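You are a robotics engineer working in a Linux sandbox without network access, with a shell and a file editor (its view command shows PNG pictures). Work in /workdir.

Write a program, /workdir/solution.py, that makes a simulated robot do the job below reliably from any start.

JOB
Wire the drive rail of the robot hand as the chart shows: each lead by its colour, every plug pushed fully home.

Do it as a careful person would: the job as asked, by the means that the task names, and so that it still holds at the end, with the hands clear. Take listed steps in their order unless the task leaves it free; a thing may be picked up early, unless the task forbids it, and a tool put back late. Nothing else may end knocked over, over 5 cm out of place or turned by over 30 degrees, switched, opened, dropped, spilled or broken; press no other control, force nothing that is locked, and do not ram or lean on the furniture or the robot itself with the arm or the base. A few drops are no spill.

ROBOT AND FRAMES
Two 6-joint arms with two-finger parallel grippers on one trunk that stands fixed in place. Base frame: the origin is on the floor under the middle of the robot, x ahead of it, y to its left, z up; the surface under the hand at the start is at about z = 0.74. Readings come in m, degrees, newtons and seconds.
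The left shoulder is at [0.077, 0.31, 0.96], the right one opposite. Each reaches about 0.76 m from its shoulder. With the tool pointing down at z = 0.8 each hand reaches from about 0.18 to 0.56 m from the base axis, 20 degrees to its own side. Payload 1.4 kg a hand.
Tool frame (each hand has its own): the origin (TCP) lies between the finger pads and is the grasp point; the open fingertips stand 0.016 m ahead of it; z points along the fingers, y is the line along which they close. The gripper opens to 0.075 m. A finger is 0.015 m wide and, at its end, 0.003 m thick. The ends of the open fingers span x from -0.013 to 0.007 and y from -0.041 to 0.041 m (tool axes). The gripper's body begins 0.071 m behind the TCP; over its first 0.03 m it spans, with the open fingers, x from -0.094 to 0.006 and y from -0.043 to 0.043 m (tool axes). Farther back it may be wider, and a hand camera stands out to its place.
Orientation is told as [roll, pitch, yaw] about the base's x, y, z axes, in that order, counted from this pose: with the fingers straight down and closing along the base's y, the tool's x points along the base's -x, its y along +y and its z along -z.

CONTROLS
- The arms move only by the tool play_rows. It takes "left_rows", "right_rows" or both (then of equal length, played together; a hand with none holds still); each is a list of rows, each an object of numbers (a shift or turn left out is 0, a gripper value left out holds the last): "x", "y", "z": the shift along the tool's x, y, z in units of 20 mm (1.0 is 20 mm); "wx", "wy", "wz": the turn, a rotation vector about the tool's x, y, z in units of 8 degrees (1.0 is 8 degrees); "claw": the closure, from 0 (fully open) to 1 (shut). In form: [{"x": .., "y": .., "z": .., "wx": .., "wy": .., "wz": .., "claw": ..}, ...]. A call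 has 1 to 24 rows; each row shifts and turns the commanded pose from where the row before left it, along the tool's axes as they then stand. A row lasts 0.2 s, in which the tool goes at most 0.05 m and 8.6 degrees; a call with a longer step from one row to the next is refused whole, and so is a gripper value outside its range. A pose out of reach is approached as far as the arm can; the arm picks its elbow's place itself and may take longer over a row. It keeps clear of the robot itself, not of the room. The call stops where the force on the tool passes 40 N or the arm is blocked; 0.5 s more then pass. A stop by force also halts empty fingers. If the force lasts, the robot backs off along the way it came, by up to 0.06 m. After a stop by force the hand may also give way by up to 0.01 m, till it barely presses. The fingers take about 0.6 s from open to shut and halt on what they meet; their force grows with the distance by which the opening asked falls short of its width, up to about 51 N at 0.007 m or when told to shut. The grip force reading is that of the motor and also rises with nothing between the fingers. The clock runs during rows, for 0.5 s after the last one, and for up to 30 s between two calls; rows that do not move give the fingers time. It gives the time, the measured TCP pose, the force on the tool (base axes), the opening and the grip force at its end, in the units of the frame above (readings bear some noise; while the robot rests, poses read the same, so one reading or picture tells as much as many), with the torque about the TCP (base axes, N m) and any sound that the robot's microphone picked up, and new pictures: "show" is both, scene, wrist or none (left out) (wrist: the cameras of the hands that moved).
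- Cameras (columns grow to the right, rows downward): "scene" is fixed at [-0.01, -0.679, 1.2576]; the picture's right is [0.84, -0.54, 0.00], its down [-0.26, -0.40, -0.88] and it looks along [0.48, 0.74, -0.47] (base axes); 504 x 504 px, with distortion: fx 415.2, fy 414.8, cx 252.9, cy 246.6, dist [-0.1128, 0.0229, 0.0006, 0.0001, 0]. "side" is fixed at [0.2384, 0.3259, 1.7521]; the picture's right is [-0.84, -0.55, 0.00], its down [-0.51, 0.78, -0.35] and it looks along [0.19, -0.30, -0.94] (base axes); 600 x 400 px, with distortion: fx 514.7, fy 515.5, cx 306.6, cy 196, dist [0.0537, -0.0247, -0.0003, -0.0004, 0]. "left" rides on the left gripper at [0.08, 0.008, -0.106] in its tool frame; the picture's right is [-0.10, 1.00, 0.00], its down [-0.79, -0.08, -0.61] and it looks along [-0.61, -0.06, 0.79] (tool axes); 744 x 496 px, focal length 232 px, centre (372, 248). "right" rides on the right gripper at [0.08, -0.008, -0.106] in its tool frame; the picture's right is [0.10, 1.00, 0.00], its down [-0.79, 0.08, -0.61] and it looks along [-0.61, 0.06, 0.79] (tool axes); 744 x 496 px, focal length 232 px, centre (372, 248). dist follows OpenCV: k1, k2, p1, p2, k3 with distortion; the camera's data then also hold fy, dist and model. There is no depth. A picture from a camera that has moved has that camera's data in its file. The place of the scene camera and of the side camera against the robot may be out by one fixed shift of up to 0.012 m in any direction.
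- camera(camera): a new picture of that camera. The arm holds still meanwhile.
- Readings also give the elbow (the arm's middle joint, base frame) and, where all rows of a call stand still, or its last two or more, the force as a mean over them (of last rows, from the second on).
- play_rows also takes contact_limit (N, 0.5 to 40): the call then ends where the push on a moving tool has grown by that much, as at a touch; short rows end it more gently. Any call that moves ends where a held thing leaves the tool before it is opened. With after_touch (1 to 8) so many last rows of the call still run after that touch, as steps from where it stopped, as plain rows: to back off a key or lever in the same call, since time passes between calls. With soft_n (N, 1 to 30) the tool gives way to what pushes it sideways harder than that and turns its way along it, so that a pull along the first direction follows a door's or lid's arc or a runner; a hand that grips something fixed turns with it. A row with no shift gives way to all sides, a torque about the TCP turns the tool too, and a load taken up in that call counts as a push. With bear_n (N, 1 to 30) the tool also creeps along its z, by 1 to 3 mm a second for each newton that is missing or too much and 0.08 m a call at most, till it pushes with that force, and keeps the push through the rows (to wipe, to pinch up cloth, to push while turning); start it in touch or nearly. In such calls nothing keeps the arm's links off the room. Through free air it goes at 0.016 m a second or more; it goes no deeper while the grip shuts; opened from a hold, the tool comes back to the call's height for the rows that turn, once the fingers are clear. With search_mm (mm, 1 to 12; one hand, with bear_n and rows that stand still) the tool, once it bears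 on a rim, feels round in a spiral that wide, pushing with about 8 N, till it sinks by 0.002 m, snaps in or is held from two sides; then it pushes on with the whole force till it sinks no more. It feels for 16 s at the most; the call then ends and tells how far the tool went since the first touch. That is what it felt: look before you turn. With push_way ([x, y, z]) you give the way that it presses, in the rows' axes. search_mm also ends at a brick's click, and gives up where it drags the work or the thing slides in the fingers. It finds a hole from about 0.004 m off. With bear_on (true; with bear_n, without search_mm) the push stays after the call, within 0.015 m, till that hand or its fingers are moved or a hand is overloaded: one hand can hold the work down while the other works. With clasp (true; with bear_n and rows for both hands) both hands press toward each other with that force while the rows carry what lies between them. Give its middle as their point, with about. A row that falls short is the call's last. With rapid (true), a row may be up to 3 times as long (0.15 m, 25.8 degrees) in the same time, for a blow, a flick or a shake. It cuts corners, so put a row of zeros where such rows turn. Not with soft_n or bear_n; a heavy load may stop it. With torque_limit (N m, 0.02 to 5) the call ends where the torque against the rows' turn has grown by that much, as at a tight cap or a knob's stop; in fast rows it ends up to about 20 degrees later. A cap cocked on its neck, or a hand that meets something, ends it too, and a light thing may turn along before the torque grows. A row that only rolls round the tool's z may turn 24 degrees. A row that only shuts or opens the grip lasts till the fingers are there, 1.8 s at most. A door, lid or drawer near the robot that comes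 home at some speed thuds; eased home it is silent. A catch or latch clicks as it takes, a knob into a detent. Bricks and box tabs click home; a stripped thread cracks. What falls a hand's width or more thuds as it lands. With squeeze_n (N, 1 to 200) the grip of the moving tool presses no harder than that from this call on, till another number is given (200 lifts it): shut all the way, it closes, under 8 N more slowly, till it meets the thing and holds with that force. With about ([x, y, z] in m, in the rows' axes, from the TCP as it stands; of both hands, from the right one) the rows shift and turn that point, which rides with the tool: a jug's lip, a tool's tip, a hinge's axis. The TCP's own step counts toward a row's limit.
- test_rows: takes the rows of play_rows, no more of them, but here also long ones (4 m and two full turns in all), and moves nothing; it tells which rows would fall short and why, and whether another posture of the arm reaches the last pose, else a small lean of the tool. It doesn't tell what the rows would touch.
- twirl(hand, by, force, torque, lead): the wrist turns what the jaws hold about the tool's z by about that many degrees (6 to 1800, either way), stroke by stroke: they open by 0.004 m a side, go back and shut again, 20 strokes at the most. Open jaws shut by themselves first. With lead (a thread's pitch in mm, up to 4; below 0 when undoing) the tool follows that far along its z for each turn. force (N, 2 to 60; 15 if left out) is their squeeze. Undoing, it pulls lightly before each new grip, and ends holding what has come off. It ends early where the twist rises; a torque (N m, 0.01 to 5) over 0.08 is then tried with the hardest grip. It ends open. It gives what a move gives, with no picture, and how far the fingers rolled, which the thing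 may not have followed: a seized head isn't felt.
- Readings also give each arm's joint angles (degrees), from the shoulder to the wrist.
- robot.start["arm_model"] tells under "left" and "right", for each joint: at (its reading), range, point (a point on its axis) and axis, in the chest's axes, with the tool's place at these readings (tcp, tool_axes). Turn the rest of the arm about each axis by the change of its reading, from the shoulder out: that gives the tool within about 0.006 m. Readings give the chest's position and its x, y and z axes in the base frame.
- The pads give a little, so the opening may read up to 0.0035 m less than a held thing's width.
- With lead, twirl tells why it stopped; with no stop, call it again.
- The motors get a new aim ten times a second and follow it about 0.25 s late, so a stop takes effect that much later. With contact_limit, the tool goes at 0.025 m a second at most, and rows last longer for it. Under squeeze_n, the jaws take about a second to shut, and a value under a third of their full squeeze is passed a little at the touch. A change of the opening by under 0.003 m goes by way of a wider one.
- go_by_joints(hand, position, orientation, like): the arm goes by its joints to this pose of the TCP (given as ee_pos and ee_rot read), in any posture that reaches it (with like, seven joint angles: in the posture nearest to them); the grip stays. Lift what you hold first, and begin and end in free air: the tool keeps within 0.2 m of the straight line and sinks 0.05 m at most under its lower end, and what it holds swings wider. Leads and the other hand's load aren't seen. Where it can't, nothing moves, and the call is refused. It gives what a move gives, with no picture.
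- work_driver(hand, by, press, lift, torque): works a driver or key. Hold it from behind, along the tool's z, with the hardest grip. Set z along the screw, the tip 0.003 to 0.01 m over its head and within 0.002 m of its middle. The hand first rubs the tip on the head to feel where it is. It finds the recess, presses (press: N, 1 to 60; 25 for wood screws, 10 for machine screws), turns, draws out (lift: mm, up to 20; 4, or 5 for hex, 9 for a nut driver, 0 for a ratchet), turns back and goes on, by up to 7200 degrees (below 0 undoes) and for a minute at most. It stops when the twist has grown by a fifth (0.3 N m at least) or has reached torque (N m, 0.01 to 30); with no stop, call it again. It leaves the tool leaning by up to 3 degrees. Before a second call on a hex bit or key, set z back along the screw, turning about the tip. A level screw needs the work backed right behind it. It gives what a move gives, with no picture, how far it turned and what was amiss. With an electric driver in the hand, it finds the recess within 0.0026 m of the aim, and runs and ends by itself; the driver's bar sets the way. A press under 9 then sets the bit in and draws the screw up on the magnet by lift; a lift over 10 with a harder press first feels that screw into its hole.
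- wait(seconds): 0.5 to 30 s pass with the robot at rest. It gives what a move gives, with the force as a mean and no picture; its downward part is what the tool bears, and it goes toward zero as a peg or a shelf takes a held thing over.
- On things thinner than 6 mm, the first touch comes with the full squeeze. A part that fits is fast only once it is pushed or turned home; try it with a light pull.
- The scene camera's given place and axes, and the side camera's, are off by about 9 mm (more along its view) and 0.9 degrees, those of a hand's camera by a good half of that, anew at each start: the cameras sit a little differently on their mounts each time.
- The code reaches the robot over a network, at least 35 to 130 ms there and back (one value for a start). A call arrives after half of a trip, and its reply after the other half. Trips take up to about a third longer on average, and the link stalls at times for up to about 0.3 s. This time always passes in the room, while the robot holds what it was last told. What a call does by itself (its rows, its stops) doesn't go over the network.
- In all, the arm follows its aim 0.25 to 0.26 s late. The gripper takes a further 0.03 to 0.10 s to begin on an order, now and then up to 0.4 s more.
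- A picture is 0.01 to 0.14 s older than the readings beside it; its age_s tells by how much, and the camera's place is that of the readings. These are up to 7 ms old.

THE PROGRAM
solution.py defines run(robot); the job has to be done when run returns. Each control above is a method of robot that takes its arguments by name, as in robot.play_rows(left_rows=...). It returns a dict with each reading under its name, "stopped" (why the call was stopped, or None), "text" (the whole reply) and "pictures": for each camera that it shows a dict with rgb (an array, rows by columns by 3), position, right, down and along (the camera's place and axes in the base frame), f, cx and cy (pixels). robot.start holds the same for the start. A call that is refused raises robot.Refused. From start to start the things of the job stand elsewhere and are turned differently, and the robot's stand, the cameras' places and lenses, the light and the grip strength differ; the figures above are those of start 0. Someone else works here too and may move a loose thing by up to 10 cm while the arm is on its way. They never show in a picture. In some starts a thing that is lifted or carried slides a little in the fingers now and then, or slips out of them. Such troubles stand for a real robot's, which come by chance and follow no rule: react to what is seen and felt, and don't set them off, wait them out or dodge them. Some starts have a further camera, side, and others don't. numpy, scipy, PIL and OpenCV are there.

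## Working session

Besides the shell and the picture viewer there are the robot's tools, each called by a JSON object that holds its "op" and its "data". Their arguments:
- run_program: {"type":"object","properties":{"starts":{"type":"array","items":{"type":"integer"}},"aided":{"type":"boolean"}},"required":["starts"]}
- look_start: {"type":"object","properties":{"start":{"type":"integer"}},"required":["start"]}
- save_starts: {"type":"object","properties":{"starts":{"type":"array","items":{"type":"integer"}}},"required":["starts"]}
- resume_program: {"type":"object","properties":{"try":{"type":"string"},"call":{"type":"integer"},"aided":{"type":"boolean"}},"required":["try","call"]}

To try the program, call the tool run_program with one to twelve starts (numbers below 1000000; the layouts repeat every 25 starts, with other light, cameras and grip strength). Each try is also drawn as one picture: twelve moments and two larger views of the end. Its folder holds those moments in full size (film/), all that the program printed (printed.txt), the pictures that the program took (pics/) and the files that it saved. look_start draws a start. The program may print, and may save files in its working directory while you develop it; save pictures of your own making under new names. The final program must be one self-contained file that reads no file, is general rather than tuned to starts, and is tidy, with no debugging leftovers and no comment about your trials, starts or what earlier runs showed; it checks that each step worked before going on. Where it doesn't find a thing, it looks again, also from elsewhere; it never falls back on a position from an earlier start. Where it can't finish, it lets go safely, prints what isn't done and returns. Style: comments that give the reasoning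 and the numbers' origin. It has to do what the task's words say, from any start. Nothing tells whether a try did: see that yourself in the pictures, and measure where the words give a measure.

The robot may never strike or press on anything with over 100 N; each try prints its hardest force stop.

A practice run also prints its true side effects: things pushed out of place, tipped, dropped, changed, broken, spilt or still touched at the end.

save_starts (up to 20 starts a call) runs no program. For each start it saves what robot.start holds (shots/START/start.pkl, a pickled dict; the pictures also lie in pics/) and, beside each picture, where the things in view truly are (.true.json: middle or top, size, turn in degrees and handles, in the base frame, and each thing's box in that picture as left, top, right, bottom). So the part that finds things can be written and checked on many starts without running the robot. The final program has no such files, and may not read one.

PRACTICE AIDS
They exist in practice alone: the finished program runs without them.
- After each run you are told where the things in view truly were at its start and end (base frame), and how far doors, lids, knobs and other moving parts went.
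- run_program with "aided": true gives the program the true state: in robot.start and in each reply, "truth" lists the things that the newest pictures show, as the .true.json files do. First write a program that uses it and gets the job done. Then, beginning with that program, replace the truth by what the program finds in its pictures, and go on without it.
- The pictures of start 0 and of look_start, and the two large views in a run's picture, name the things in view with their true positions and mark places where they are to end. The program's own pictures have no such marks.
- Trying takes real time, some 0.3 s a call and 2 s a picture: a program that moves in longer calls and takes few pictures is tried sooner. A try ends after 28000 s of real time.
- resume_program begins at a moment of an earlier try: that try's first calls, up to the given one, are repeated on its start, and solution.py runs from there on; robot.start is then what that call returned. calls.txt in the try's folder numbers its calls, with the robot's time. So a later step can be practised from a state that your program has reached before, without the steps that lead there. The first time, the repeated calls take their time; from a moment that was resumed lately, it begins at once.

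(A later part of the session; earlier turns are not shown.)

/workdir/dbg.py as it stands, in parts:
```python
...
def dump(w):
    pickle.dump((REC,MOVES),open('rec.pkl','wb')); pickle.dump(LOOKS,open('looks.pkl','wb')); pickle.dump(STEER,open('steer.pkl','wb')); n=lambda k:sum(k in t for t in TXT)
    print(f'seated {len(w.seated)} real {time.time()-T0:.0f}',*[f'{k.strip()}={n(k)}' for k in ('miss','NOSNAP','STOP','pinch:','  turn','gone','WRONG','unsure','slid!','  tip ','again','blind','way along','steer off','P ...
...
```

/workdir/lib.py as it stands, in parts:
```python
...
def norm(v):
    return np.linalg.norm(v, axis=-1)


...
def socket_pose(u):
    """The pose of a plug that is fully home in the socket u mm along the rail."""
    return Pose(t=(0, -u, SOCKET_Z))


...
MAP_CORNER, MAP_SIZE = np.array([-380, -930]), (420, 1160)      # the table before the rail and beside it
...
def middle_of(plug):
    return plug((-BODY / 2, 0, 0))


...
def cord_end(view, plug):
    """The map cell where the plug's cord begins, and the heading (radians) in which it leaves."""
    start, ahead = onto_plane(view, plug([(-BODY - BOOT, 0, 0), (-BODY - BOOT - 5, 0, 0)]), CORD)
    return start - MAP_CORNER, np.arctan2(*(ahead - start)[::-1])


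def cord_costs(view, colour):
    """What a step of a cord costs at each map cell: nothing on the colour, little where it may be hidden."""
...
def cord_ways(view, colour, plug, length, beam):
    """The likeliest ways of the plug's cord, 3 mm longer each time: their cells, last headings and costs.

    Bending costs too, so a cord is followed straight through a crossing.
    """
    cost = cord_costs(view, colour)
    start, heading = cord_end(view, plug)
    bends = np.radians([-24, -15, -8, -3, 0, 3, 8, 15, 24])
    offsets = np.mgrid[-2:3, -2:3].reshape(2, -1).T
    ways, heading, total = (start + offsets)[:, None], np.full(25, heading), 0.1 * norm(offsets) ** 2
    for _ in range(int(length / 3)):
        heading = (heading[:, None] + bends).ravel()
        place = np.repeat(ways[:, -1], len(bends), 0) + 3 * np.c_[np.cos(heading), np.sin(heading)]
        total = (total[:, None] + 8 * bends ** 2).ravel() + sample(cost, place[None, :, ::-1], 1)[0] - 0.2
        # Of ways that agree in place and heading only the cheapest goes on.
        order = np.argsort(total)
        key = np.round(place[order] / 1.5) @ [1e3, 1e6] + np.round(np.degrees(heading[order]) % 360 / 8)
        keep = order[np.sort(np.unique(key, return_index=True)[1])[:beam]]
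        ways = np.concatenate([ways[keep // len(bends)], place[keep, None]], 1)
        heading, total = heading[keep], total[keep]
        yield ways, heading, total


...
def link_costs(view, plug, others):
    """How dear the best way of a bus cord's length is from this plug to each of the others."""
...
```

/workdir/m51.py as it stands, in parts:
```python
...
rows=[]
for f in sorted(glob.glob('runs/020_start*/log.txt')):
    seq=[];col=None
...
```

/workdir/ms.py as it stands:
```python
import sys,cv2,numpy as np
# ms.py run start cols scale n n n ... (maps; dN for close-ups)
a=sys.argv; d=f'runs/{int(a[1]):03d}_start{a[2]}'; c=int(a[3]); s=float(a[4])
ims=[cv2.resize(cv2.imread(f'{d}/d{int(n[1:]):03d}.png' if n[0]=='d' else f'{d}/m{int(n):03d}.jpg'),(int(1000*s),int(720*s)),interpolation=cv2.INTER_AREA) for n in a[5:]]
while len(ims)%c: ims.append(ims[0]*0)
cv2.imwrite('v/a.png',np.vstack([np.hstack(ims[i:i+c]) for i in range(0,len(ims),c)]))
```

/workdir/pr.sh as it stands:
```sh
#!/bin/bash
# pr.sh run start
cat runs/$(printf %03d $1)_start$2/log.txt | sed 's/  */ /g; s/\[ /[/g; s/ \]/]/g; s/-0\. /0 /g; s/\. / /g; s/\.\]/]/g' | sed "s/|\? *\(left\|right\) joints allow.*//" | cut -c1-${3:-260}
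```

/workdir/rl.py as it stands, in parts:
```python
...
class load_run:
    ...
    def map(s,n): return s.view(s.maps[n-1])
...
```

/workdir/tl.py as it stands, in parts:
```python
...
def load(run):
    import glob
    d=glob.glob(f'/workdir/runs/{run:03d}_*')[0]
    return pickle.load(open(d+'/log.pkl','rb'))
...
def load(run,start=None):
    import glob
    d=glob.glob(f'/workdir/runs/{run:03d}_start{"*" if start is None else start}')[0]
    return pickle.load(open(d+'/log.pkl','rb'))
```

```bash
cd /workdir; for s in 87 74; do ./tr.sh 21 $s | head -c 2600; done; for s in 33 40 92 47; do ./tr.sh 21 $s | grep -v ^$ | sed 's/m[0-9]*:\([0-9]*\) c[0-9.]* \[[^]]*\]/\1/g; s/^[a-z]* [0-9]* [0-9]*://; s/  */ /g' | tr '\n' '#' | head -c 900; echo; done
```

```text
blue 151 292: m4:292 c0.00 [-110,-272] y-5 IN | m6:151 c0.00 [-76,-206] y25 IN | 
yellow 78 254: m10:254 c0.00 [-60,-97] y61 d8shut(s0.38 c0.0 a2 h-4 w12.5); IN | m12:78 c0.00 [-109,-90] y84 turn m14:78 c0.00 [-63,-112] y53 IN | 
red 0 216: m18:0 c0.00 [-58,-4] y-28 IN | m20:216 c0.00 [-61,-66] y-21 IN | 
green 615 669: m24:615 c0.00 [-42,-648] y-2 IN | m26:669 c0.00 [-40,-692] y-20 IN | 
green 521 575: m31:575 c0.00 [-141,-574] y-19 IN | m36:521 c0.00 [-43,-503] y15 IN | PAIR WRONG m39:521 c0.00 [-160,-442] y72 IN | unsure [-8, 0, -8, -8, -8, -18, 0] PAIR WRONG m47:521 c0.00 [-40,-504] y19 d39shut(s0.37 c0.0 a2 h1 w15.1); IN | PAIR WRONG m50:521 c0.00 [-153,-441] y75 IN | 
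green 330 387: m54:330 c0.00 [-49,-338] y-16 IN | m56:387 c0.00 [-42,-399] y-23 IN | 
green 427 481: m61:481 c0.07 [-30,-505] y20 d51pinch(-32,15); OFF[-24.4 0.9 -7.1] m65:481 c0.05 [-26,-502] y16 d52pinch(-100,-3); OFF[-24.7 6.6 -13.2] m69:427 c0.00 [-98,-451] y106 IN | m76:481 c0.00 [-23,-493] y-7 d56pinch(-74,-31); doubt 521 0.98 [-4.6 -521.7 41] [-4.5 -522.3 40.7] 0.70 [-4.3 -521.5 40.3] 0.85 
521:4.3/0.98 (13 seats) again doubt 521 0.99 [-2.7 -521 40.5] [-2.7 -521.7 40.7] 0.88 [-2.7 -521 40.5] 0.97 
521:2.7/0.99 (13 seats) again doubt 521 0.99 [-2.6 -520.9 40.6] [-2.4 -521.6 40.7] 0.84 [-2.5 -520.9 40.6] 0.96 
521:2.5/0.99 (13 seats) 
green 427 481: doubt 521 0.99 [-2.6 -520.9 40.6] [-2.6 -521.6 40.6] 0.79 [-2.4 -520.9 40.6] 0.90 
521:2.4/0.99 (13 seats) again 
521:1.0/0.97 (13 seats) 
green 427 481: 
521:1.0/0.94 (13 seats)

blue 151 292: m4:292 c0.00 [-89,-256] y-17 IN | m6:151 c0.00 [-65,-207] y31 IN | 
yellow 78 254: m10:254 c0.00 [-59,-130] y-15 IN | m12:78 c0.00 [-50,-78] y21 IN | 
red 0 216: m16:216 c0.04 [-99,-128] y-2 d13pinch(-23,44); m20:216 c0.05 [-122,-109] y-14 STOP STOP (along) m24:216 c0.00 [-160,-98] y-15 turn m28:216 c0.00 [-122,-77] y-9 IN | m30:0 c0.00 [-127,-31] y67 IN | 
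green 615 669: m34:615 c0.00 [-77,-664] y21 IN | m38:669 c0.00 [-52,-699] y-32 jam miss miss IN | 
green 521 575: m43:521 c0.00 [-57,-551] y-28 IN | m47:575 c0.00 [-75,-595] y-40 IN | 
green 427 481: m52:481 c0.00 [-33,-489] y-10 d39shut(s0.45 c0.0 a-1 h-0 w13.0); m56:481 c0.00 [-33,-487] y-8 d41shut(s0.45 c0.0 a3 h2 w13.2); m60:427 c0.00 [-35,-455] y8 d43shut(s0.47 c0.0 a0 h0 w13.2); tip (along) m64:427 c0.01 [-83,-455] y20 turn d45shut(s0.63 c0.0 a5 h-1 w15.1); m68:481 c0.00 [-88,-500] y-34 IN | m70:427 c0.00 [-40,-444] y60 d49pinch(-35,-0)EMPTY; m72:427 c0.00 [-30,-453] y50 STOP d50pinch(-34,6); m74:427 c0.00 [-37,-451] y56 d51pinch(-35,3); m76:427 c0.00 [-47,-442] y66 d52pinch(-50,-5); m81:427 c0.06 [-27,-487] y22 STOP d53pinch(-79,-10); m83:427 c0.07 [-108,-522] y-4 d55shut(s0.4 c0.0 a-6 h-1 w14.9); STOP (along) m85:427 c0.00 [-132,-515] y-38 IN | 
green 330 387: m92:387 c0.00 [-61,-393] y31 IN | m97:330 c0.00 [-36,-324] y17 IN | 
 (14 seats)
 292 y8 IN | 151 y30 IN | # 254 y13 IN | 78 y60 IN | # 216 y-35 IN | 0 y56 IN | # 615 y-2 IN | 669 y-48 IN | # 521 y-13 IN | 575 y-42 IN | (along) # 427 y-9 IN | 481 y-26 IN | # 387 y28 IN | 330 y48 IN | # (14 seats)#
 292 y19 IN | 151 y-3 d4pinch(-44,48); 151 y65 IN | # 254 y26 d8pinch(-4,-50); 254 y32 d10shut(s0.44 c0.18 a1 h0 w12.4); 254 y30 d12shut(s0.42 c0.17 a0 h0 w12.4); 254 y29 IN | (along) 78 y69 IN | # 0 y-29 IN | 216 y-23 IN | # 387 y29 IN | 330 y74 IN | # 669 y-0 miss miss IN | 615 y31 IN | # 427 y10 IN | 481 y-26 IN | # 575 y27 turn 521 y53 IN | 575 y-34 IN | # (14 seats)#
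 292 y3 IN | 151 y23 IN | # 254 y-8 IN | 78 y57 IN | # 216 y-8 IN | 0 y61 IN | # 615 y-5 IN | 669 y-56 IN | # 575 y-22 IN | 521 y8 IN | # 330 y10 IN | 387 y-9 IN | # 481 y13 IN | 427 y60 IN | (along) # (14 seats)#
 669 y1 IN | 615 y31 IN | # 521 y18 turn 575 y-9 IN | 521 y39 IN | # 481 y-20 IN | 427 y26 IN | # 387 y18 IN | 330 y78 IN | # 292 y-23 IN | 151 y20 IN | # 254 y5 IN | 78 y64 NOSNAP 78 y30 IN | # 216 y-23 IN | 0 y56 IN | # (14 seats)#
```

```bash
cd /workdir && ./pr.sh 21 87 120 | grep -E "^ m(3[1-9]|4[0-9]|5[01]) partner" | sed 's/partner//; s/ n [0-9]*//' | tr '\n' ';' | head -c 1500; python ms.py 21 87 3 0.6 31 32 36 37 38 39
```

```text
 m32  [5.6 12.1 18.8] len 291/298 ggggg; m33  [29.7 35.7 36.8] len 297/301 ggggg; m34  [24.1 27.2 33.3] len 294/301 ggggg; m35  [-3 5.7 13.7] len 285/291 ggggg; m37  [11.8 13.3 50.5] len 306/296 gggg; m38  [18.1 59.5 633.2] len 309/301 gggg; m40  [0.5 2.3 5.9] len 333/325 gggg; m41  [4.2 14.6 17.6] len 291/302 gggg; m42  [17.8 18.2 20.3] len 342/331 gggg; m43  [-4.3 -2.7 -0.1] len 324/314 gggg; m44  [29.4 34.7 38.6] len 354/343 gggg; m45  [19.6 23.8 62.9] len 291/298 gggg; m46  [-2.9 -0.4 160.3] len 297/300 gggg; m48  [3 11 40.5] len 297/297 gggg; m49  [13.2 54.9 567.4] len 300/301 gggg;
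```

View /workdir/v/a.png

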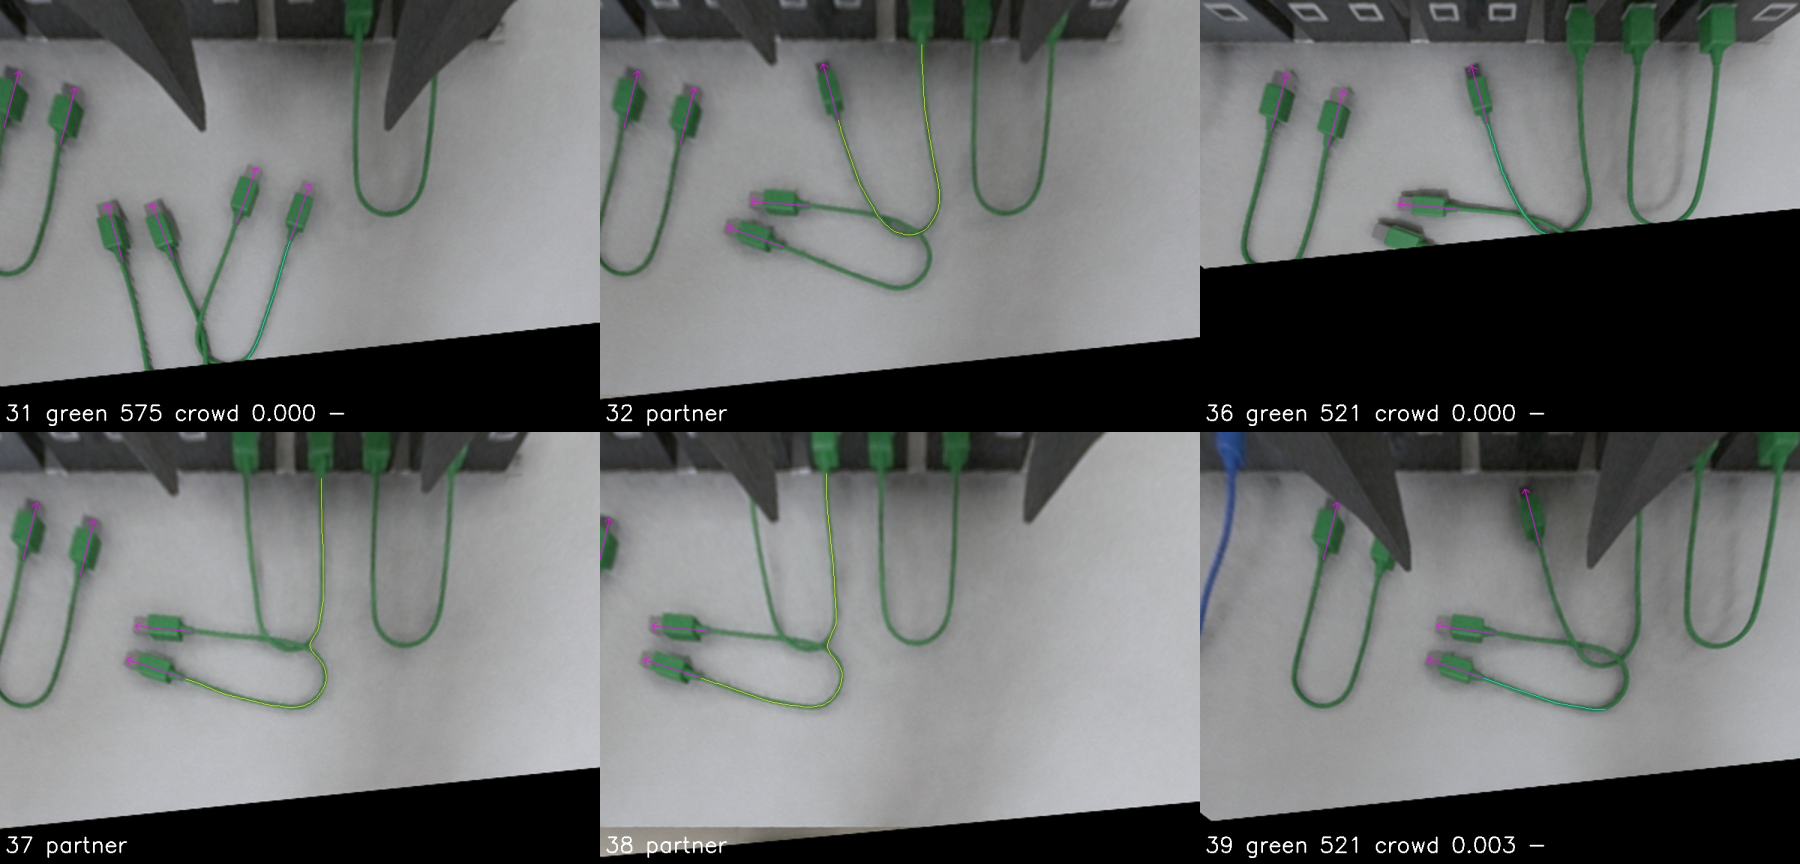

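```bash
cd /workdir && cat rl.py; grep -c partner runs/0{14,15,16,17,18,19,20,21}_start*/log.txt | tr '\n' ' ' | sed 's/runs\///g; s/\/log.txt//g'; grep -n "PAIR WRONG" runs/*/log.txt | cut -c1-50
```

```text
# helpers to reload views of a run: V=load_run(run,start); V.map(n) / V.close(n) -> View with pose, plugs, fingers
from lib import *
import pickle,glob,json
from PIL import Image
np.set_printoptions(suppress=True,precision=1,linewidth=170)
def P(x): return Pose(*x[1:]) if isinstance(x,tuple) and len(x)==3 and isinstance(x[0],str) else x
def ang(p): return Rotation.from_matrix(p.R).as_euler('xyz',degrees=True)
def tang(p): return Rotation.from_matrix(p.R@FINGERS_DOWN).as_euler('xyz',degrees=True)
class load_run:
    def __init__(s,run,st):
        s.d=f'runs/{int(run):03d}_start{st}'; s.R,s.M=pickle.load(open(s.d+'/rec.pkl','rb'))
        s.files={}
        for f in sorted(glob.glob(s.d+'/pics/*.json')):
            if 'left' in f or 'right' in f: s.files.setdefault(tuple(np.round(1000*np.array(json.load(open(f))['position']),1)),f)
        s.maps=[r for r in s.R if r['colour'] is None]; s.closes=[r for r in s.R if r['colour']]
    def view(s,r):
        f=s.files[tuple(np.round(r['read'],1))]; p=json.load(open(f)); p['rgb']=np.array(Image.open(f[:-5]+'.png').convert('RGB'))
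        v=View(p,r['white']); v.pose=P(r['pose']); v.fingers=np.unpackbits(r['fingers']).reshape(v.grey.shape).astype(np.float32); v.file=f; v.r={k:P(x) for k,x in r.items()}
        if 'plugs' in r: v.plugs={c:[P(x) for x in l] for c,l in r['plugs'].items()}
        return v
    def map(s,n): return s.view(s.maps[n-1])
    def close(s,n): return s.view(s.closes[n-1])
def show(v,k=1): return cv2.resize(np.clip((v.rgb/255)**.75*280,0,255).astype(np.uint8),None,fx=k,fy=k,interpolation=cv2.INTER_CUBIC)[::-1,::-1,::-1].copy()
014_start12:100 014_start13:22 014_start14:29 014_start15:17 014_start16:2 014_start17:30 014_start18:7 014_start19:8 014_start20:47 014_start21:19 014_start22:28 014_start24:8 015_start20:0 016_start38:0 016_start41:0 016_start43:0 016_start44:0 016_start48:0 016_start49:0 017_start38:64 017_start41:21 017_start43:28 017_start44:36 017_start48:20 017_start49:15 018_start38:20 018_start41:18 018_start44:11 018_start48:23 018_start62:114 018_start67:51 019_start48:4 019_start67:4 020_start32:11 020_start34:12 020_start35:32 020_start37:126 020_start42:13 020_start73:27 021_start33:11 021_start40:12 021_start47:12 021_start74:29 021_start87:92 021_start92:11 runs/020_start37/log.txt:517:  PAIR WRONG
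runs/021_start87/log.txt:236:  PAIR WRONG
runs/021_start87/log.txt:267:  PAIR WRONG
runs/021_start87/log.txt:289:  PAIR WRONG
```

```bash
cd /workdir && cat > m53.py <<'E'
# builds the partner test set
from rl import *
import re
out=[]
for f in sorted(glob.glob('runs/0*_start*/log.txt')):
    run,st=map(int,re.search(r'(\d+)_start(\d+)',f).groups())
    if run<14 or not glob.glob(f[:-7]+'rec.pkl'): continue
    seated=set(); lead=None; cur=None; pend=[]; wrong=0
    for l in open(f):
        if l.startswith('=='): lead=eval(l[3:]); pend=[]
        elif m:=re.match(r' m(\d+) (\w+) (\d+) crowd \S+ \S+ \[(.*?)\]',l):
            cur=int(m[3]); pos=np.array(m[4].split(),float)
            for p in pend:
                if not wrong: out.append((*p,pos))
                elif st==87 and p[2] in (37,38,48,49): out.append((*p,None))
                elif st==87 and 40<=p[2]<=46: out.append((*p,np.array([-40,-504,7.])))
            pend=[]
        elif l.strip()=='in': seated.add(cur); last=cur
        elif 'PAIR WRONG' in l: wrong=1
        elif 'POP' in l or 'gone' in l: pend=[]; wrong|='POP' in l
        elif m:=re.match(r' m(\d+) partner .* len ',l):
            both=set(lead[1:])<=seated
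            v=last if both else [u for u in lead[1:] if u not in seated][0]
            done=sum(lead[1:])-v
            if both and st==87 and run==21 and 37<=int(m[1])<=49: pend.append((run,st,int(m[1]),done,v,both))
            elif both:
                if not wrong: out.append((run,st,int(m[1]),done,v,both,None))
            else: pend.append((run,st,int(m[1]),done,v,both))
pickle.dump(out,open('partner.pkl','wb')); print(len(out),sum(o[5] for o in out))
E
python m53.py
cat > m54.py <<'E'
# all-pairs link costs for variants of the bending cost
from rl import *
import lib,sys,time,inspect
from multiprocessing import Pool
T=pickle.load(open('partner.pkl','rb'))
src=inspect.getsource(lib.cord_ways)
VAR={'old':'8 * bends ** 2','q':'8 * bends ** 2 + 150 * bends ** 4','q2':'8 * bends ** 2 + 400 * bends ** 4'}
RUNS={}
def job(t):
    run,st,n,done,v,both,pos=t
    if (run,st) not in RUNS: RUNS.clear(); RUNS[run,st]=load_run(run,st)
    view=RUNS[run,st].map(n)
    plugs=view.plugs['green']+[socket_pose(v)]*both
    lab=len(plugs)-1 if pos is None else next((k for k,p in enumerate(plugs) if norm((middle_of(p)-pos)[:2])<14),-1)
    ends=[socket_pose(done)]+plugs; res={}
    for name,e in VAR.items():
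        exec(src.replace('8 * bends ** 2',e),lib.__dict__)
        C=np.full((len(ends),)*2,np.inf)
        for i in range(len(ends)-1): C[i,i+1:]=lib.link_costs(view,ends[i],ends[i+1:])
        res[name]=np.minimum(C,C.T)
    return t,lab,res
t0=time.time()
with Pool(2) as p: R=p.map(job,T,chunksize=10)
pickle.dump(R,open('partner_costs.pkl','wb')); print(time.time()-t0)
E
OMP_NUM_THREADS=1 timeout 570 python m54.py
```

```text
Traceback (most recent call last):
  File "/workdir/m53.py", line 22, in <module>
    both=set(lead[1:])<=seated
             ~~~~^^^^
TypeError: 'NoneType' object is not subscriptable
Traceback (most recent call last):
  File "/workdir/m54.py", line 5, in <module>
    T=pickle.load(open('partner.pkl','rb'))
                  ~~~~^^^^^^^^^^^^^^^^^^^^
FileNotFoundError: [Errno 2] No such file or directory: 'partner.pkl'
```

```bash
cd /workdir && sed -i "s/elif m:=re.match(r' m(\\\\d+) partner .\* len ',l):/elif lead and (m:=re.match(r' m(\\\\d+) partner .* len ',l)):/" m53.py && grep -n "partner .\*" m53.py && python m53.py && OMP_NUM_THREADS=1 timeout 570 python m54.py
```

```text
21:        elif lead and (m:=re.match(r' m(\d+) partner .* len ',l)):
518 164
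```

```bash
cd /workdir && cp lib.py lib_m54.py && sed -i 's/^import lib,sys/import lib_m54 as lib,sys/' m54.py && python - <<'E'
from rl import *
import time
T=pickle.load(open('partner.pkl','rb'))
t=T[-40]; v=load_run(*t[:2]).map(t[2]); t0=time.time(); print(t,link_costs(v,socket_pose(t[3]),v.plugs['green']),time.time()-t0)
E
OMP_NUM_THREADS=1 nohup python m54.py > m54.out 2>&1 &
```

```text
(21, 74, 73, 481, 427, False, array([ -36.6, -450.7,    6.3])) [ 497.2 1658.    15.3] 0.6460354328155518
```

{"op": "run_program", "data": {"starts": [25,26,27,28,29,30]}}

```text
start 25: the program ran to its end; ended at 1136 s after 736 calls; force stops 0; side effects: none; picture: runs/022_start25/film.png
truly, at the start (base frame, m): red lead middle [0.295, 0.287, 0.743]; red plug middle [0.406, 0.292, 0.747], turned -100.0 degrees; red plug middle [0.393, 0.241, 0.748], turned -101.0 degrees; yellow lead middle [0.391, 0.23, 0.743]; yellow plug middle [0.495, 0.236, 0.747], turned -100.0 degrees; yellow plug middle [0.486, 0.189, 0.747], turned -100.0 degrees; blue lead middle [0.391, 0.107, 0.743]; blue plug middle [0.481, 0.148, 0.747], turned -79.0 degrees; blue plug middle [0.49, 0.101, 0.747], turned -79.0 degrees; green lead middle [0.34, -0.09, 0.743]; green plug middle [0.424, -0.061, 0.747], turned -87.0 degrees; green plug middle [0.427, -0.109, 0.747], turned -87.0 degrees; green lead middle [0.441, -0.128, 0.743]; green plug middle [0.493, -0.056, 0.747], turned -78.0 degrees; green plug middle [0.503, -0.103, 0.747], turned -78.0 degrees; green lead middle [0.38, -0.27, 0.743]
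truly, at the end (base frame, m): red lead middle [0.442, 0.177, 0.762]; red plug middle [0.531, 0.285, 0.78], turned -90.0 degrees; red plug middle [0.531, 0.069, 0.781], turned -91.0 degrees; yellow lead middle [0.446, 0.118, 0.762]; yellow plug middle [0.534, 0.207, 0.78], turned -90.0 degrees; yellow plug middle [0.534, 0.031, 0.78], turned -90.0 degrees; blue lead middle [0.446, 0.064, 0.761]; blue plug middle [0.534, 0.134, 0.78], turned -90.0 degrees; blue plug middle [0.534, -0.007, 0.78], turned -90.0 degrees; green lead middle [0.449, -0.169, 0.771]; green plug middle [0.533, -0.142, 0.781], turned -90.0 degrees; green plug middle [0.533, -0.196, 0.78], turned -90.0 degrees; green lead middle [0.469, -0.071, 0.774]; green plug middle [0.533, -0.102, 0.78], turned -90.0 degrees; green plug middle [0.533, -0.045, 0.78], turned -90.0 degrees; green lead middle [0.449, -0.263, 0.771]
seated 14 real 2121 NOSNAP=1 pinch:=2 unsure=1 way along=1 noway=1

start 26: the program ran to its end; ended at 861 s after 530 calls; force stops 0; side effects: none; picture: runs/022_start26/film.png
truly, at the start (base frame, m): red lead middle [0.263, 0.306, 0.743]; red plug middle [0.371, 0.319, 0.747], turned -96.0 degrees; red plug middle [0.366, 0.272, 0.747], turned -96.0 degrees; yellow lead middle [0.256, 0.173, 0.743]; yellow plug middle [0.353, 0.209, 0.747], turned -83.0 degrees; yellow plug middle [0.359, 0.161, 0.747], turned -83.0 degrees; blue lead middle [0.362, 0.143, 0.743]; blue plug middle [0.448, 0.196, 0.747], turned -93.0 degrees; blue plug middle [0.445, 0.148, 0.747], turned -93.0 degrees; green lead middle [0.301, -0.012, 0.743]; green plug middle [0.388, 0.002, 0.747], turned -96.0 degrees; green plug middle [0.383, -0.045, 0.747], turned -96.0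 degrees; green lead middle [0.3, -0.126, 0.743]; green plug middle [0.384, -0.096, 0.747], turned -86.0 degrees; green plug middle [0.387, -0.144, 0.747], turned -86.0 degrees; green lead middle [0.357, -0.211, 0.743]
truly, at the end (base frame, m): red lead middle [0.392, 0.227, 0.762]; red plug middle [0.482, 0.335, 0.78], turned -90.0 degrees; red plug middle [0.482, 0.119, 0.78], turned -90.0 degrees; yellow lead middle [0.394, 0.168, 0.762]; yellow plug middle [0.483, 0.257, 0.78], turned -90.0 degrees; yellow plug middle [0.484, 0.081, 0.78], turned -90.0 degrees; blue lead middle [0.402, 0.1, 0.762]; blue plug middle [0.484, 0.184, 0.78], turned -90.0 degrees; blue plug middle [0.484, 0.043, 0.78], turned -90.0 degrees; green lead middle [0.399, -0.023, 0.77]; green plug middle [0.483, 0.005, 0.78], turned -90.0 degrees; green plug middle [0.483, -0.052, 0.78], turned -90.0 degrees; green lead middle [0.399, -0.119, 0.769]; green plug middle [0.484, -0.092, 0.78], turned -90.0 degrees; green plug middle [0.483, -0.146, 0.78], turned -90.0 degrees; green lead middle [0.399, -0.213, 0.771]
seated 14 real 1611

start 27: the program ran to its end; ended at 872 s after 526 calls; force stops 0; side effects: none; picture: runs/022_start27/film.png
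truly, at the start (base frame, m): red lead middle [0.34, 0.376, 0.743]; red plug middle [0.447, 0.391, 0.747], turned -95.0 degrees; red plug middle [0.443, 0.343, 0.747], turned -95.0 degrees; yellow lead middle [0.256, 0.248, 0.743]; yellow plug middle [0.356, 0.275, 0.747], turned -89.0 degrees; yellow plug middle [0.357, 0.227, 0.747], turned -89.0 degrees; blue lead middle [0.288, 0.134, 0.743]; blue plug middle [0.386, 0.146, 0.747], turned -97.0 degrees; blue plug middle [0.38, 0.098, 0.747], turned -97.0 degrees; green lead middle [0.351, -0.011, 0.743]; green plug middle [0.42, 0.049, 0.747], turned -62.0 degrees; green plug middle [0.435, 0.003, 0.747], turned -63.0 degrees; green lead middle [0.298, -0.082, 0.743]; green plug middle [0.381, -0.107, 0.747], turned -121.0 degrees; green plug middle [0.368, -0.133, 0.747], turned -112.0 degrees; green lead middle [0.277, -0.174, 0.743]
truly, at the end (base frame, m): red lead middle [0.392, 0.278, 0.763]; red plug middle [0.482, 0.385, 0.78], turned -90.0 degrees; red plug middle [0.482, 0.169, 0.78], turned -91.0 degrees; yellow lead middle [0.395, 0.218, 0.762]; yellow plug middle [0.484, 0.307, 0.78], turned -89.0 degrees; yellow plug middle [0.484, 0.131, 0.78], turned -90.0 degrees; blue lead middle [0.396, 0.163, 0.762]; blue plug middle [0.484, 0.234, 0.78], turned -90.0 degrees; blue plug middle [0.484, 0.093, 0.78], turned -90.0 degrees; green lead middle [0.399, 0.027, 0.771]; green plug middle [0.483, 0.055, 0.78], turned -90.0 degrees; green plug middle [0.483, -0.002, 0.78], turned -90.0 degrees; green lead middle [0.399, -0.069, 0.772]; green plug middle [0.483, -0.042, 0.78], turned -90.0 degrees; green plug middle [0.483, -0.096, 0.781], turned -90.0 degrees; green lead middle [0.399, -0.163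, 0.771]
seated 14 real 1622

start 28: the program ran to its end; ended at 966 s after 576 calls; force stops 0; side effects: none; picture: runs/022_start28/film.png
truly, at the start (base frame, m): red lead middle [0.272, 0.246, 0.743]; red plug middle [0.367, 0.3, 0.747], turned -73.0 degrees; red plug middle [0.381, 0.254, 0.747], turned -73.0 degrees; yellow lead middle [0.351, 0.146, 0.743]; yellow plug middle [0.454, 0.157, 0.747], turned -97.0 degrees; yellow plug middle [0.448, 0.109, 0.747], turned -97.0 degrees; blue lead middle [0.354, 0.018, 0.743]; blue plug middle [0.453, 0.02, 0.747], turned -103.0 degrees; blue plug middle [0.442, -0.027, 0.747], turned -103.0 degrees; green lead middle [0.279, -0.057, 0.743]; green plug middle [0.365, -0.028, 0.747], turned -86.0 degrees; green plug middle [0.363, -0.078, 0.747], turned -86.0 degrees; green lead middle [0.296, -0.138, 0.743]; green plug middle [0.386, -0.145, 0.747], turned -106.0 degrees; green plug middle [0.368, -0.187, 0.747], turned -110.0 degrees; green lead middle [0.361, -0.227, 0.743]
truly, at the end (base frame, m): red lead middle [0.392, 0.178, 0.763]; red plug middle [0.481, 0.285, 0.78], turned -90.0 degrees; red plug middle [0.482, 0.069, 0.78], turned -91.0 degrees; yellow lead middle [0.395, 0.118, 0.758]; yellow plug middle [0.484, 0.207, 0.78], turned -89.0 degrees; yellow plug middle [0.484, 0.031, 0.78], turned -90.0 degrees; blue lead middle [0.394, 0.065, 0.766]; blue plug middle [0.484, 0.134, 0.78], turned -90.0 degrees; blue plug middle [0.484, -0.007, 0.78], turned -91.0 degrees; green lead middle [0.399, -0.075, 0.771]; green plug middle [0.483, -0.045, 0.78], turned -90.0 degrees; green plug middle [0.483, -0.102, 0.781], turned -89.0 degrees; green lead middle [0.399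, -0.17, 0.769]; green plug middle [0.483, -0.142, 0.78], turned -89.0 degrees; green plug middle [0.483, -0.196, 0.78], turned -90.0 degrees; green lead middle [0.399, -0.265, 0.771]
seated 14 real 1753 pinch:=2

start 29: the program ran to its end; ended at 1170 s after 815 calls; force stops 1, the hardest at 40 N; side effects: none; picture: runs/022_start29/film.png
truly, at the start (base frame, m): red lead middle [0.348, 0.41, 0.743]; red plug middle [0.455, 0.429, 0.747], turned -93.0 degrees; red plug middle [0.453, 0.381, 0.747], turned -93.0 degrees; yellow lead middle [0.275, 0.216, 0.743]; yellow plug middle [0.374, 0.249, 0.747], turned -85.0 degrees; yellow plug middle [0.378, 0.201, 0.747], turned -85.0 degrees; blue lead middle [0.325, 0.116, 0.743]; blue plug middle [0.418, 0.149, 0.747], turned -84.0 degrees; blue plug middle [0.422, 0.101, 0.747], turned -84.0 degrees; green lead middle [0.354, 0.035, 0.743]; green plug middle [0.441, 0.049, 0.747], turned -97.0 degrees; green plug middle [0.436, 0.001, 0.747], turned -97.0 degrees; green lead middle [0.282, -0.083, 0.743]; green plug middle [0.368, -0.062, 0.747], turned -92.0 degrees; green plug middle [0.366, -0.11, 0.747], turned -92.0 degrees; green lead middle [0.326, -0.184, 0.743]
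truly, at the end (base frame, m): red lead middle [0.395, 0.262, 0.765]; red plug middle [0.481, 0.385, 0.78], turned -88.0 degrees; red plug middle [0.482, 0.169, 0.78], turned -88.0 degrees; yellow lead middle [0.405, 0.233, 0.762]; yellow plug middle [0.483, 0.307, 0.78], turned -89.0 degrees; yellow plug middle [0.484, 0.131, 0.78], turned -90.0 degrees; blue lead middle [0.415, 0.172, 0.768]; blue plug middle [0.484, 0.094, 0.78], turned -91.0 degrees; blue plug middle [0.483, 0.234, 0.78], turned -89.0 degrees; green lead middle [0.399, 0.026, 0.77]; green plug middle [0.483, 0.055, 0.78], turned -90.0 degrees; green plug middle [0.483, -0.002, 0.78], turned -90.0 degrees; green lead middle [0.399, -0.069, 0.771]; green plug middle [0.483, -0.042, 0.78], turned -90.0 degrees; green plug middle [0.483, -0.096, 0.781], turned -90.0 degrees; green lead middle [0.399, -0.163, 0.771]
seated 14 real 2260 NOSNAP=1 STOP=1 pinch:=4 turn=1 gone=1 way along=1 steer off=1

start 30: the program ran to its end; ended at 882 s after 522 calls; force stops 0; side effects: none; picture: runs/022_start30/film.png
truly, at the start (base frame, m): red lead middle [0.311, 0.302, 0.743]; red plug middle [0.417, 0.333, 0.747], turned -79.0 degrees; red plug middle [0.413, 0.305, 0.747], turned -78.0 degrees; yellow lead middle [0.383, 0.218, 0.743]; yellow plug middle [0.485, 0.207, 0.747], turned -107.0 degrees; yellow plug middle [0.471, 0.161, 0.747], turned -112.0 degrees; blue lead middle [0.361, 0.045, 0.744]; blue plug middle [0.453, 0.087, 0.747], turned -77.0 degrees; blue plug middle [0.455, 0.049, 0.747], turned -73.0 degrees; green lead middle [0.376, -0.01, 0.744]; green plug middle [0.46, -0.017, 0.747], turned -112.0 degrees; green plug middle [0.455, -0.053, 0.747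], turned -105.0 degrees; green lead middle [0.329, -0.124, 0.743]; green plug middle [0.417, -0.114, 0.747], turned -99.0 degrees; green plug middle [0.409, -0.161, 0.747], turned -99.0 degrees; green lead middle [0.388, -0.272, 0.743]
truly, at the end (base frame, m): red lead middle [0.442, 0.227, 0.764]; red plug middle [0.531, 0.335, 0.78], turned -89.0 degrees; red plug middle [0.532, 0.119, 0.78], turned -91.0 degrees; yellow lead middle [0.445, 0.169, 0.761]; yellow plug middle [0.534, 0.257, 0.78], turned -90.0 degrees; yellow plug middle [0.534, 0.081, 0.78], turned -91.0 degrees; blue lead middle [0.444, 0.115, 0.766]; blue plug middle [0.534, 0.184, 0.78], turned -90.0 degrees; blue plug middle [0.534, 0.043, 0.78], turned -91.0 degrees; green lead middle [0.449, -0.024, 0.771]; green plug middle [0.533, 0.005, 0.781], turned -90.0 degrees; green plug middle [0.533, -0.052, 0.78], turned -90.0 degrees; green lead middle [0.449, -0.119, 0.77]; green plug middle [0.533, -0.092, 0.78], turned -90.0 degrees; green plug middle [0.533, -0.146, 0.78], turned -90.0 degrees; green lead middle [0.449, -0.21, 0.771]
seated 14 real 1634
```

```bash
cd /workdir; cat m54.out; cat > st.sh <<'E'
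#!/bin/bash
# st.sh run start... : one-line stories
r=$1; shift; for s in "$@"; do echo -n "$s: "; ./tr.sh $r $s | grep -v ^$ | sed 's/m[0-9]*:\([0-9]*\) c[0-9.]* \[[^]]*\]/\1/g; s/^[a-z]* [0-9]* [0-9]*://; s/ y-\?[0-9]* IN |//g; s/  */ /g' | tr '\n' '#' | head -c 900; echo; done
E
chmod +x st.sh; ./st.sh 22 25 26 27 28 29 30
```

```text
2197.650161266327
25:  151 292 # 254 78 # 216 y-15 d14shut(s0.01 c0.18 a7 h4 w3.7); (along) 216 0 # 387 330 y-153 330 y29 d24pinch(-35,1); 330 y15 d25pinch(-33,-56); 330 unsure [2, 2] # 481 427 # 521 y-4 NOSNAP 521 575 # 615 669 #387:0.6/0.89 (14 seats)#
26:  330 387 # 427 481 # 521 575 # 615 669 # 151 292 # 254 78 # 216 0 # (14 seats)#
27:  292 151 # 254 78 # 0 216 # 330 387 # 427 481 # 521 575 # 615 669 # (14 seats)#
28:  615 669 # 575 521 y-5 d10pinch(-35,3); 521 # 481 427 # 78 254 # 0 216 # 151 y-13 d32pinch(-50,-2); 151 292 # 330 387 # (14 seats)#
29:  387 330 # 427 481 # 521 575 # 615 y-13 turn 615 669 y-75 NOSNAP 669 # 78 254 # 216 0 # 151 292 y-72 d45pinch(10,49); 292 y-73 d46pinch(-58,30); OFF[-24 -0.8 -4.1] 292 y-42 STOP d47pinch(-54,84); 292 y-21 d48pinch(-50,5); m63GONE 292 y10 d50shut(s0.24 c0.21 a1 h0 w12.4); (along) 292 # (14 seats)#
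30:  387 330 # 427 481 # 521 575 # 615 669 # 78 254 # 0 216 # 151 292 # (14 seats)#
```

```bash
cd /workdir && cat > m55.py <<'E'
import pickle,numpy as np,collections
R=pickle.load(open('partner_costs.pkl','rb'))
def rest(C,idx,L,single):
    if len(idx)<2: return single*len(idx)
    a,*o=idx
    return min([single+rest(C,o,L,single)]+[C[a,b]+rest(C,[k for k in o if k!=b],L,single) for b in o if C[a,b]<2*single])
for var in ('old','q','q2'):
  for joint in (0,15,20,25):
    M=[]; bad=[]
    for t,lab,res in R:
        if lab<0: continue
        C=res[var]; n=len(C); c=C[0,1:].copy(); none=50.
        if joint:
            c=np.array([C[0,k]+rest(C,[j for j in range(1,n) if j!=k],40,joint) for k in range(1,n)])
            none=50+rest(C,list(range(1,n)),40,joint)-joint
        m=min(np.r_[np.delete(c,lab),np.inf])-c[lab]; m=min(m,none-c[lab]) if m>0 else m
        wrong=np.argmin(c)!=lab and C[0,1+np.argmin(c)]<40
        M.append(m)
        if wrong:
            b,s=np.sort(np.r_[c,none])[:2]; bad.append(f'{t[0]}/{t[1]}/m{t[2]}:{s-b:.0f}')
    M=np.array(M); print(var,joint,len(M),'>18:',(M>18).sum(),'0-18:',((M>0)&(M<=18)).sum(),'wrong',len(bad),' '.join(bad)[:260])
print('label unseen',sum(l<0 for _,l,_ in R))
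E
python m55.py
```

```text
old 0 512 >18: 264 0-18: 78 wrong 14 18/62/m68:8 20/37/m46:1 20/37/m48:12 20/37/m53:2 21/74/m45:1 21/87/m37:2 21/87/m38:32 21/87/m40:2 21/87/m42:0 21/87/m43:2 21/87/m44:5 21/87/m45:4 21/87/m48:8 21/87/m49:37
old 15 512 >18: 285 0-18: 60 wrong 11 18/62/m68:4 20/37/m48:3 20/37/m53:2 21/74/m45:1 21/87/m38:5 21/87/m40:10 21/87/m42:3 21/87/m43:18 21/87/m44:5 21/87/m45:10 21/87/m49:14
old 20 512 >18: 286 0-18: 58 wrong 12 18/62/m68:14 20/37/m48:13 20/37/m53:2 21/74/m45:1 21/87/m38:5 21/87/m40:20 21/87/m41:2 21/87/m42:3 21/87/m43:28 21/87/m44:5 21/87/m45:20 21/87/m49:4
old 25 512 >18: 286 0-18: 57 wrong 13 18/62/m68:24 20/37/m48:23 20/37/m53:2 21/74/m44:0 21/74/m45:3 21/87/m38:15 21/87/m40:30 21/87/m41:12 21/87/m42:3 21/87/m43:38 21/87/m44:2 21/87/m45:30 21/87/m49:6
q 0 512 >18: 260 0-18: 85 wrong 11 18/62/m68:3 20/37/m46:1 20/37/m48:10 20/37/m53:6 21/87/m38:29 21/87/m40:1 21/87/m43:1 21/87/m44:6 21/87/m45:4 21/87/m48:7 21/87/m49:35
q 15 512 >18: 280 0-18: 68 wrong 8 20/37/m48:1 20/37/m53:6 21/87/m38:4 21/87/m40:1 21/87/m43:8 21/87/m44:6 21/87/m45:4 21/87/m49:13
q 20 512 >18: 281 0-18: 65 wrong 10 20/37/m48:11 20/37/m53:6 21/87/m38:6 21/87/m40:11 21/87/m41:2 21/87/m42:3 21/87/m43:18 21/87/m44:6 21/87/m45:4 21/87/m49:3
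q 25 512 >18: 281 0-18: 64 wrong 10 20/37/m48:21 20/37/m53:6 21/87/m38:16 21/87/m40:21 21/87/m41:12 21/87/m42:3 21/87/m43:28 21/87/m44:6 21/87/m45:4 21/87/m46:7
q2 0 512 >18: 252 0-18: 89 wrong 11 18/62/m68:1 20/37/m46:0 20/37/m48:3 20/37/m53:7 21/87/m38:26 21/87/m40:1 21/87/m43:1 21/87/m44:5 21/87/m45:2 21/87/m48:7 21/87/m49:31
q2 15 512 >18: 271 0-18: 74 wrong 7 20/37/m53:7 21/87/m38:4 21/87/m40:1 21/87/m43:1 21/87/m44:5 21/87/m45:2 21/87/m49:12
q2 20 512 >18: 273 0-18: 72 wrong 7 20/37/m53:7 21/87/m38:6 21/87/m40:1 21/87/m43:8 21/87/m44:5 21/87/m45:2 21/87/m49:2
q2 25 512 >18: 272 0-18: 73 wrong 7 20/37/m53:7 21/87/m38:16 21/87/m40:7 21/87/m41:9 21/87/m43:18 21/87/m44:5 21/87/m45:2
label unseen 6
```

```bash
cd /workdir && cat > m56.py <<'E'
import pickle,numpy as np,collections
R=pickle.load(open('partner_costs.pkl','rb'))
np.set_printoptions(precision=0,suppress=True,linewidth=200)
for both in (True,False):
    for run in sorted({t[0] for t,_,_ in R}):
        c=np.array([res['q'][0,1+lab] for t,lab,res in R if lab>=0 and t[0]==run and t[5]==both])
        if len(c): print(both,run,len(c),np.percentile(c,[10,25,50,75,90]))
print([(t[:3],round(res['q'][0,1+lab])) for t,lab,res in R if lab>=0 and t[0]>=20 and res['q'][0,1+lab]>35][:40])
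for t,lab,res in R:
    if t[:2]==(21,87) and t[2] in (38,43,44,45,49): print(t[2],lab+1,np.minimum(res['q'],999)[np.triu_indices(len(res['q']),1)])
E
python m56.py | sed 's/  */ /g'
```

```text
True 17 51 [ 0. 10. 36. 1881. 127862.]
True 18 30 [ -1. 2. 30. 37. 865.]
True 20 49 [ 1. 14. 35. 61. 1839.]
True 21 34 [-2. -2. 12. 29. 43.]
False 14 81 [ 1. 5. 322. 584. 678.]
False 17 88 [-2. -1. 5. 15. 39.]
False 18 77 [ -1. 1. 46. 434. 509.]
False 20 63 [ 2. 20. 38. 61. 923.]
False 21 39 [-2. -1. 16. 28. 42.]
[((20, 35, 18), 59), ((20, 35, 19), 1129), ((20, 35, 20), 54), ((20, 35, 23), 54), ((20, 35, 24), 1279), ((20, 35, 28), 45), ((20, 35, 29), 1838), ((20, 35, 30), 67), ((20, 35, 37), 3100), ((20, 35, 38), 43), ((20, 35, 40), 53), ((20, 35, 41), 1780), ((20, 35, 42), 58), ((20, 35, 48), 45), ((20, 35, 49), 2346), ((20, 35, 50), 65), ((20, 35, 53), 53), ((20, 35, 54), 1795), ((20, 35, 55), 79), ((20, 37, 27), 44), ((20, 37, 28), 1752), ((20, 37, 29), 59), ((20, 37, 33), 1903), ((20, 37, 34), 61), ((20, 37, 41), 36), ((20, 37, 44), 48), ((20, 37, 48), 235), ((20, 37, 49), 1913), ((20, 37, 50), 37), ((20, 37, 52), 58), ((20, 37, 53), 171), ((20, 37, 87), 53), ((20, 37, 89), 71), ((20, 37, 92), 40), ((20, 37, 93), 63), ((20, 37, 94), 70), ((20, 37, 103), 74), ((20, 37, 106), 78), ((20, 37, 107), 70), ((20, 42, 23), 38)]
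38 5 [ 21. 61. 525. 999. 609. 5. 512. 999. 367. 946. 999. 257. 60. 999. 999.]
43 4 [ 4. 999. 999. -2. -3. 999. 999. 402. 311. 6. 999. 999. 999. 999. 14.]
44 4 [ 43. 999. 999. 37. 31. 999. 999. 398. 314. 107. 999. 999. 999. 999. 57.]
45 4 [ 23. 999. 999. 42. 26. 999. 999. 94. 83. 41. 999. 999. 999. 999. 999.]
49 5 [ 58. 15. 999. 534. 55. 9. 999. 876. 240. 999. 575. 398. 55. 999. 999.]
```

```bash
cd /workdir && cat > m57.py <<'E'
from rl import *
import sys
T={t[:3]:t for t in pickle.load(open('partner.pkl','rb'))}
ims=[]
for a in sys.argv[1:]:
    t=T[tuple(map(int,a.split('/')))]; run,st,n,done,v,both,pos=t
    view=load_run(run,st).map(n)
    plugs=view.plugs['green']+[socket_pose(v)]*both
    lab=len(plugs)-1 if pos is None else next((k for k,p in enumerate(plugs) if norm((middle_of(p)-pos)[:2])<14),-1)
    c=link_costs(view,socket_pose(done),plugs); path,length=view.paths[lab]
    cost=cord_costs(view,'green')
    im=cv2.cvtColor(cv2.resize(np.clip(255-cost*50,0,255).astype(np.uint8),None,fx=2,fy=2),cv2.COLOR_GRAY2BGR)
    for p in path: cv2.circle(im,tuple(np.round(p[::-1]*2).astype(int)),1,(0,0,255),-1)
    e=cord_end(view,plugs[lab])[0]; cv2.circle(im,tuple(np.round(e[::-1]*2).astype(int)),4,(255,0,0),1)
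    y=int(2*(-(done+v)/2-MAP_CORNER[1])); im=im[260:,y-220:y+220][::-1,::-1].copy()
    cv2.putText(im,f'{a} {c[lab]:.0f} {3*len(path)-3}/{length:.0f}',(5,570),0,.7,(0,255,0),2); ims.append(im)
cv2.imwrite('v/a.png',np.hstack(ims))
E
python m57.py 20/35/18 20/35/19 21/87/38 21/87/44
```

```text
(no output)
```

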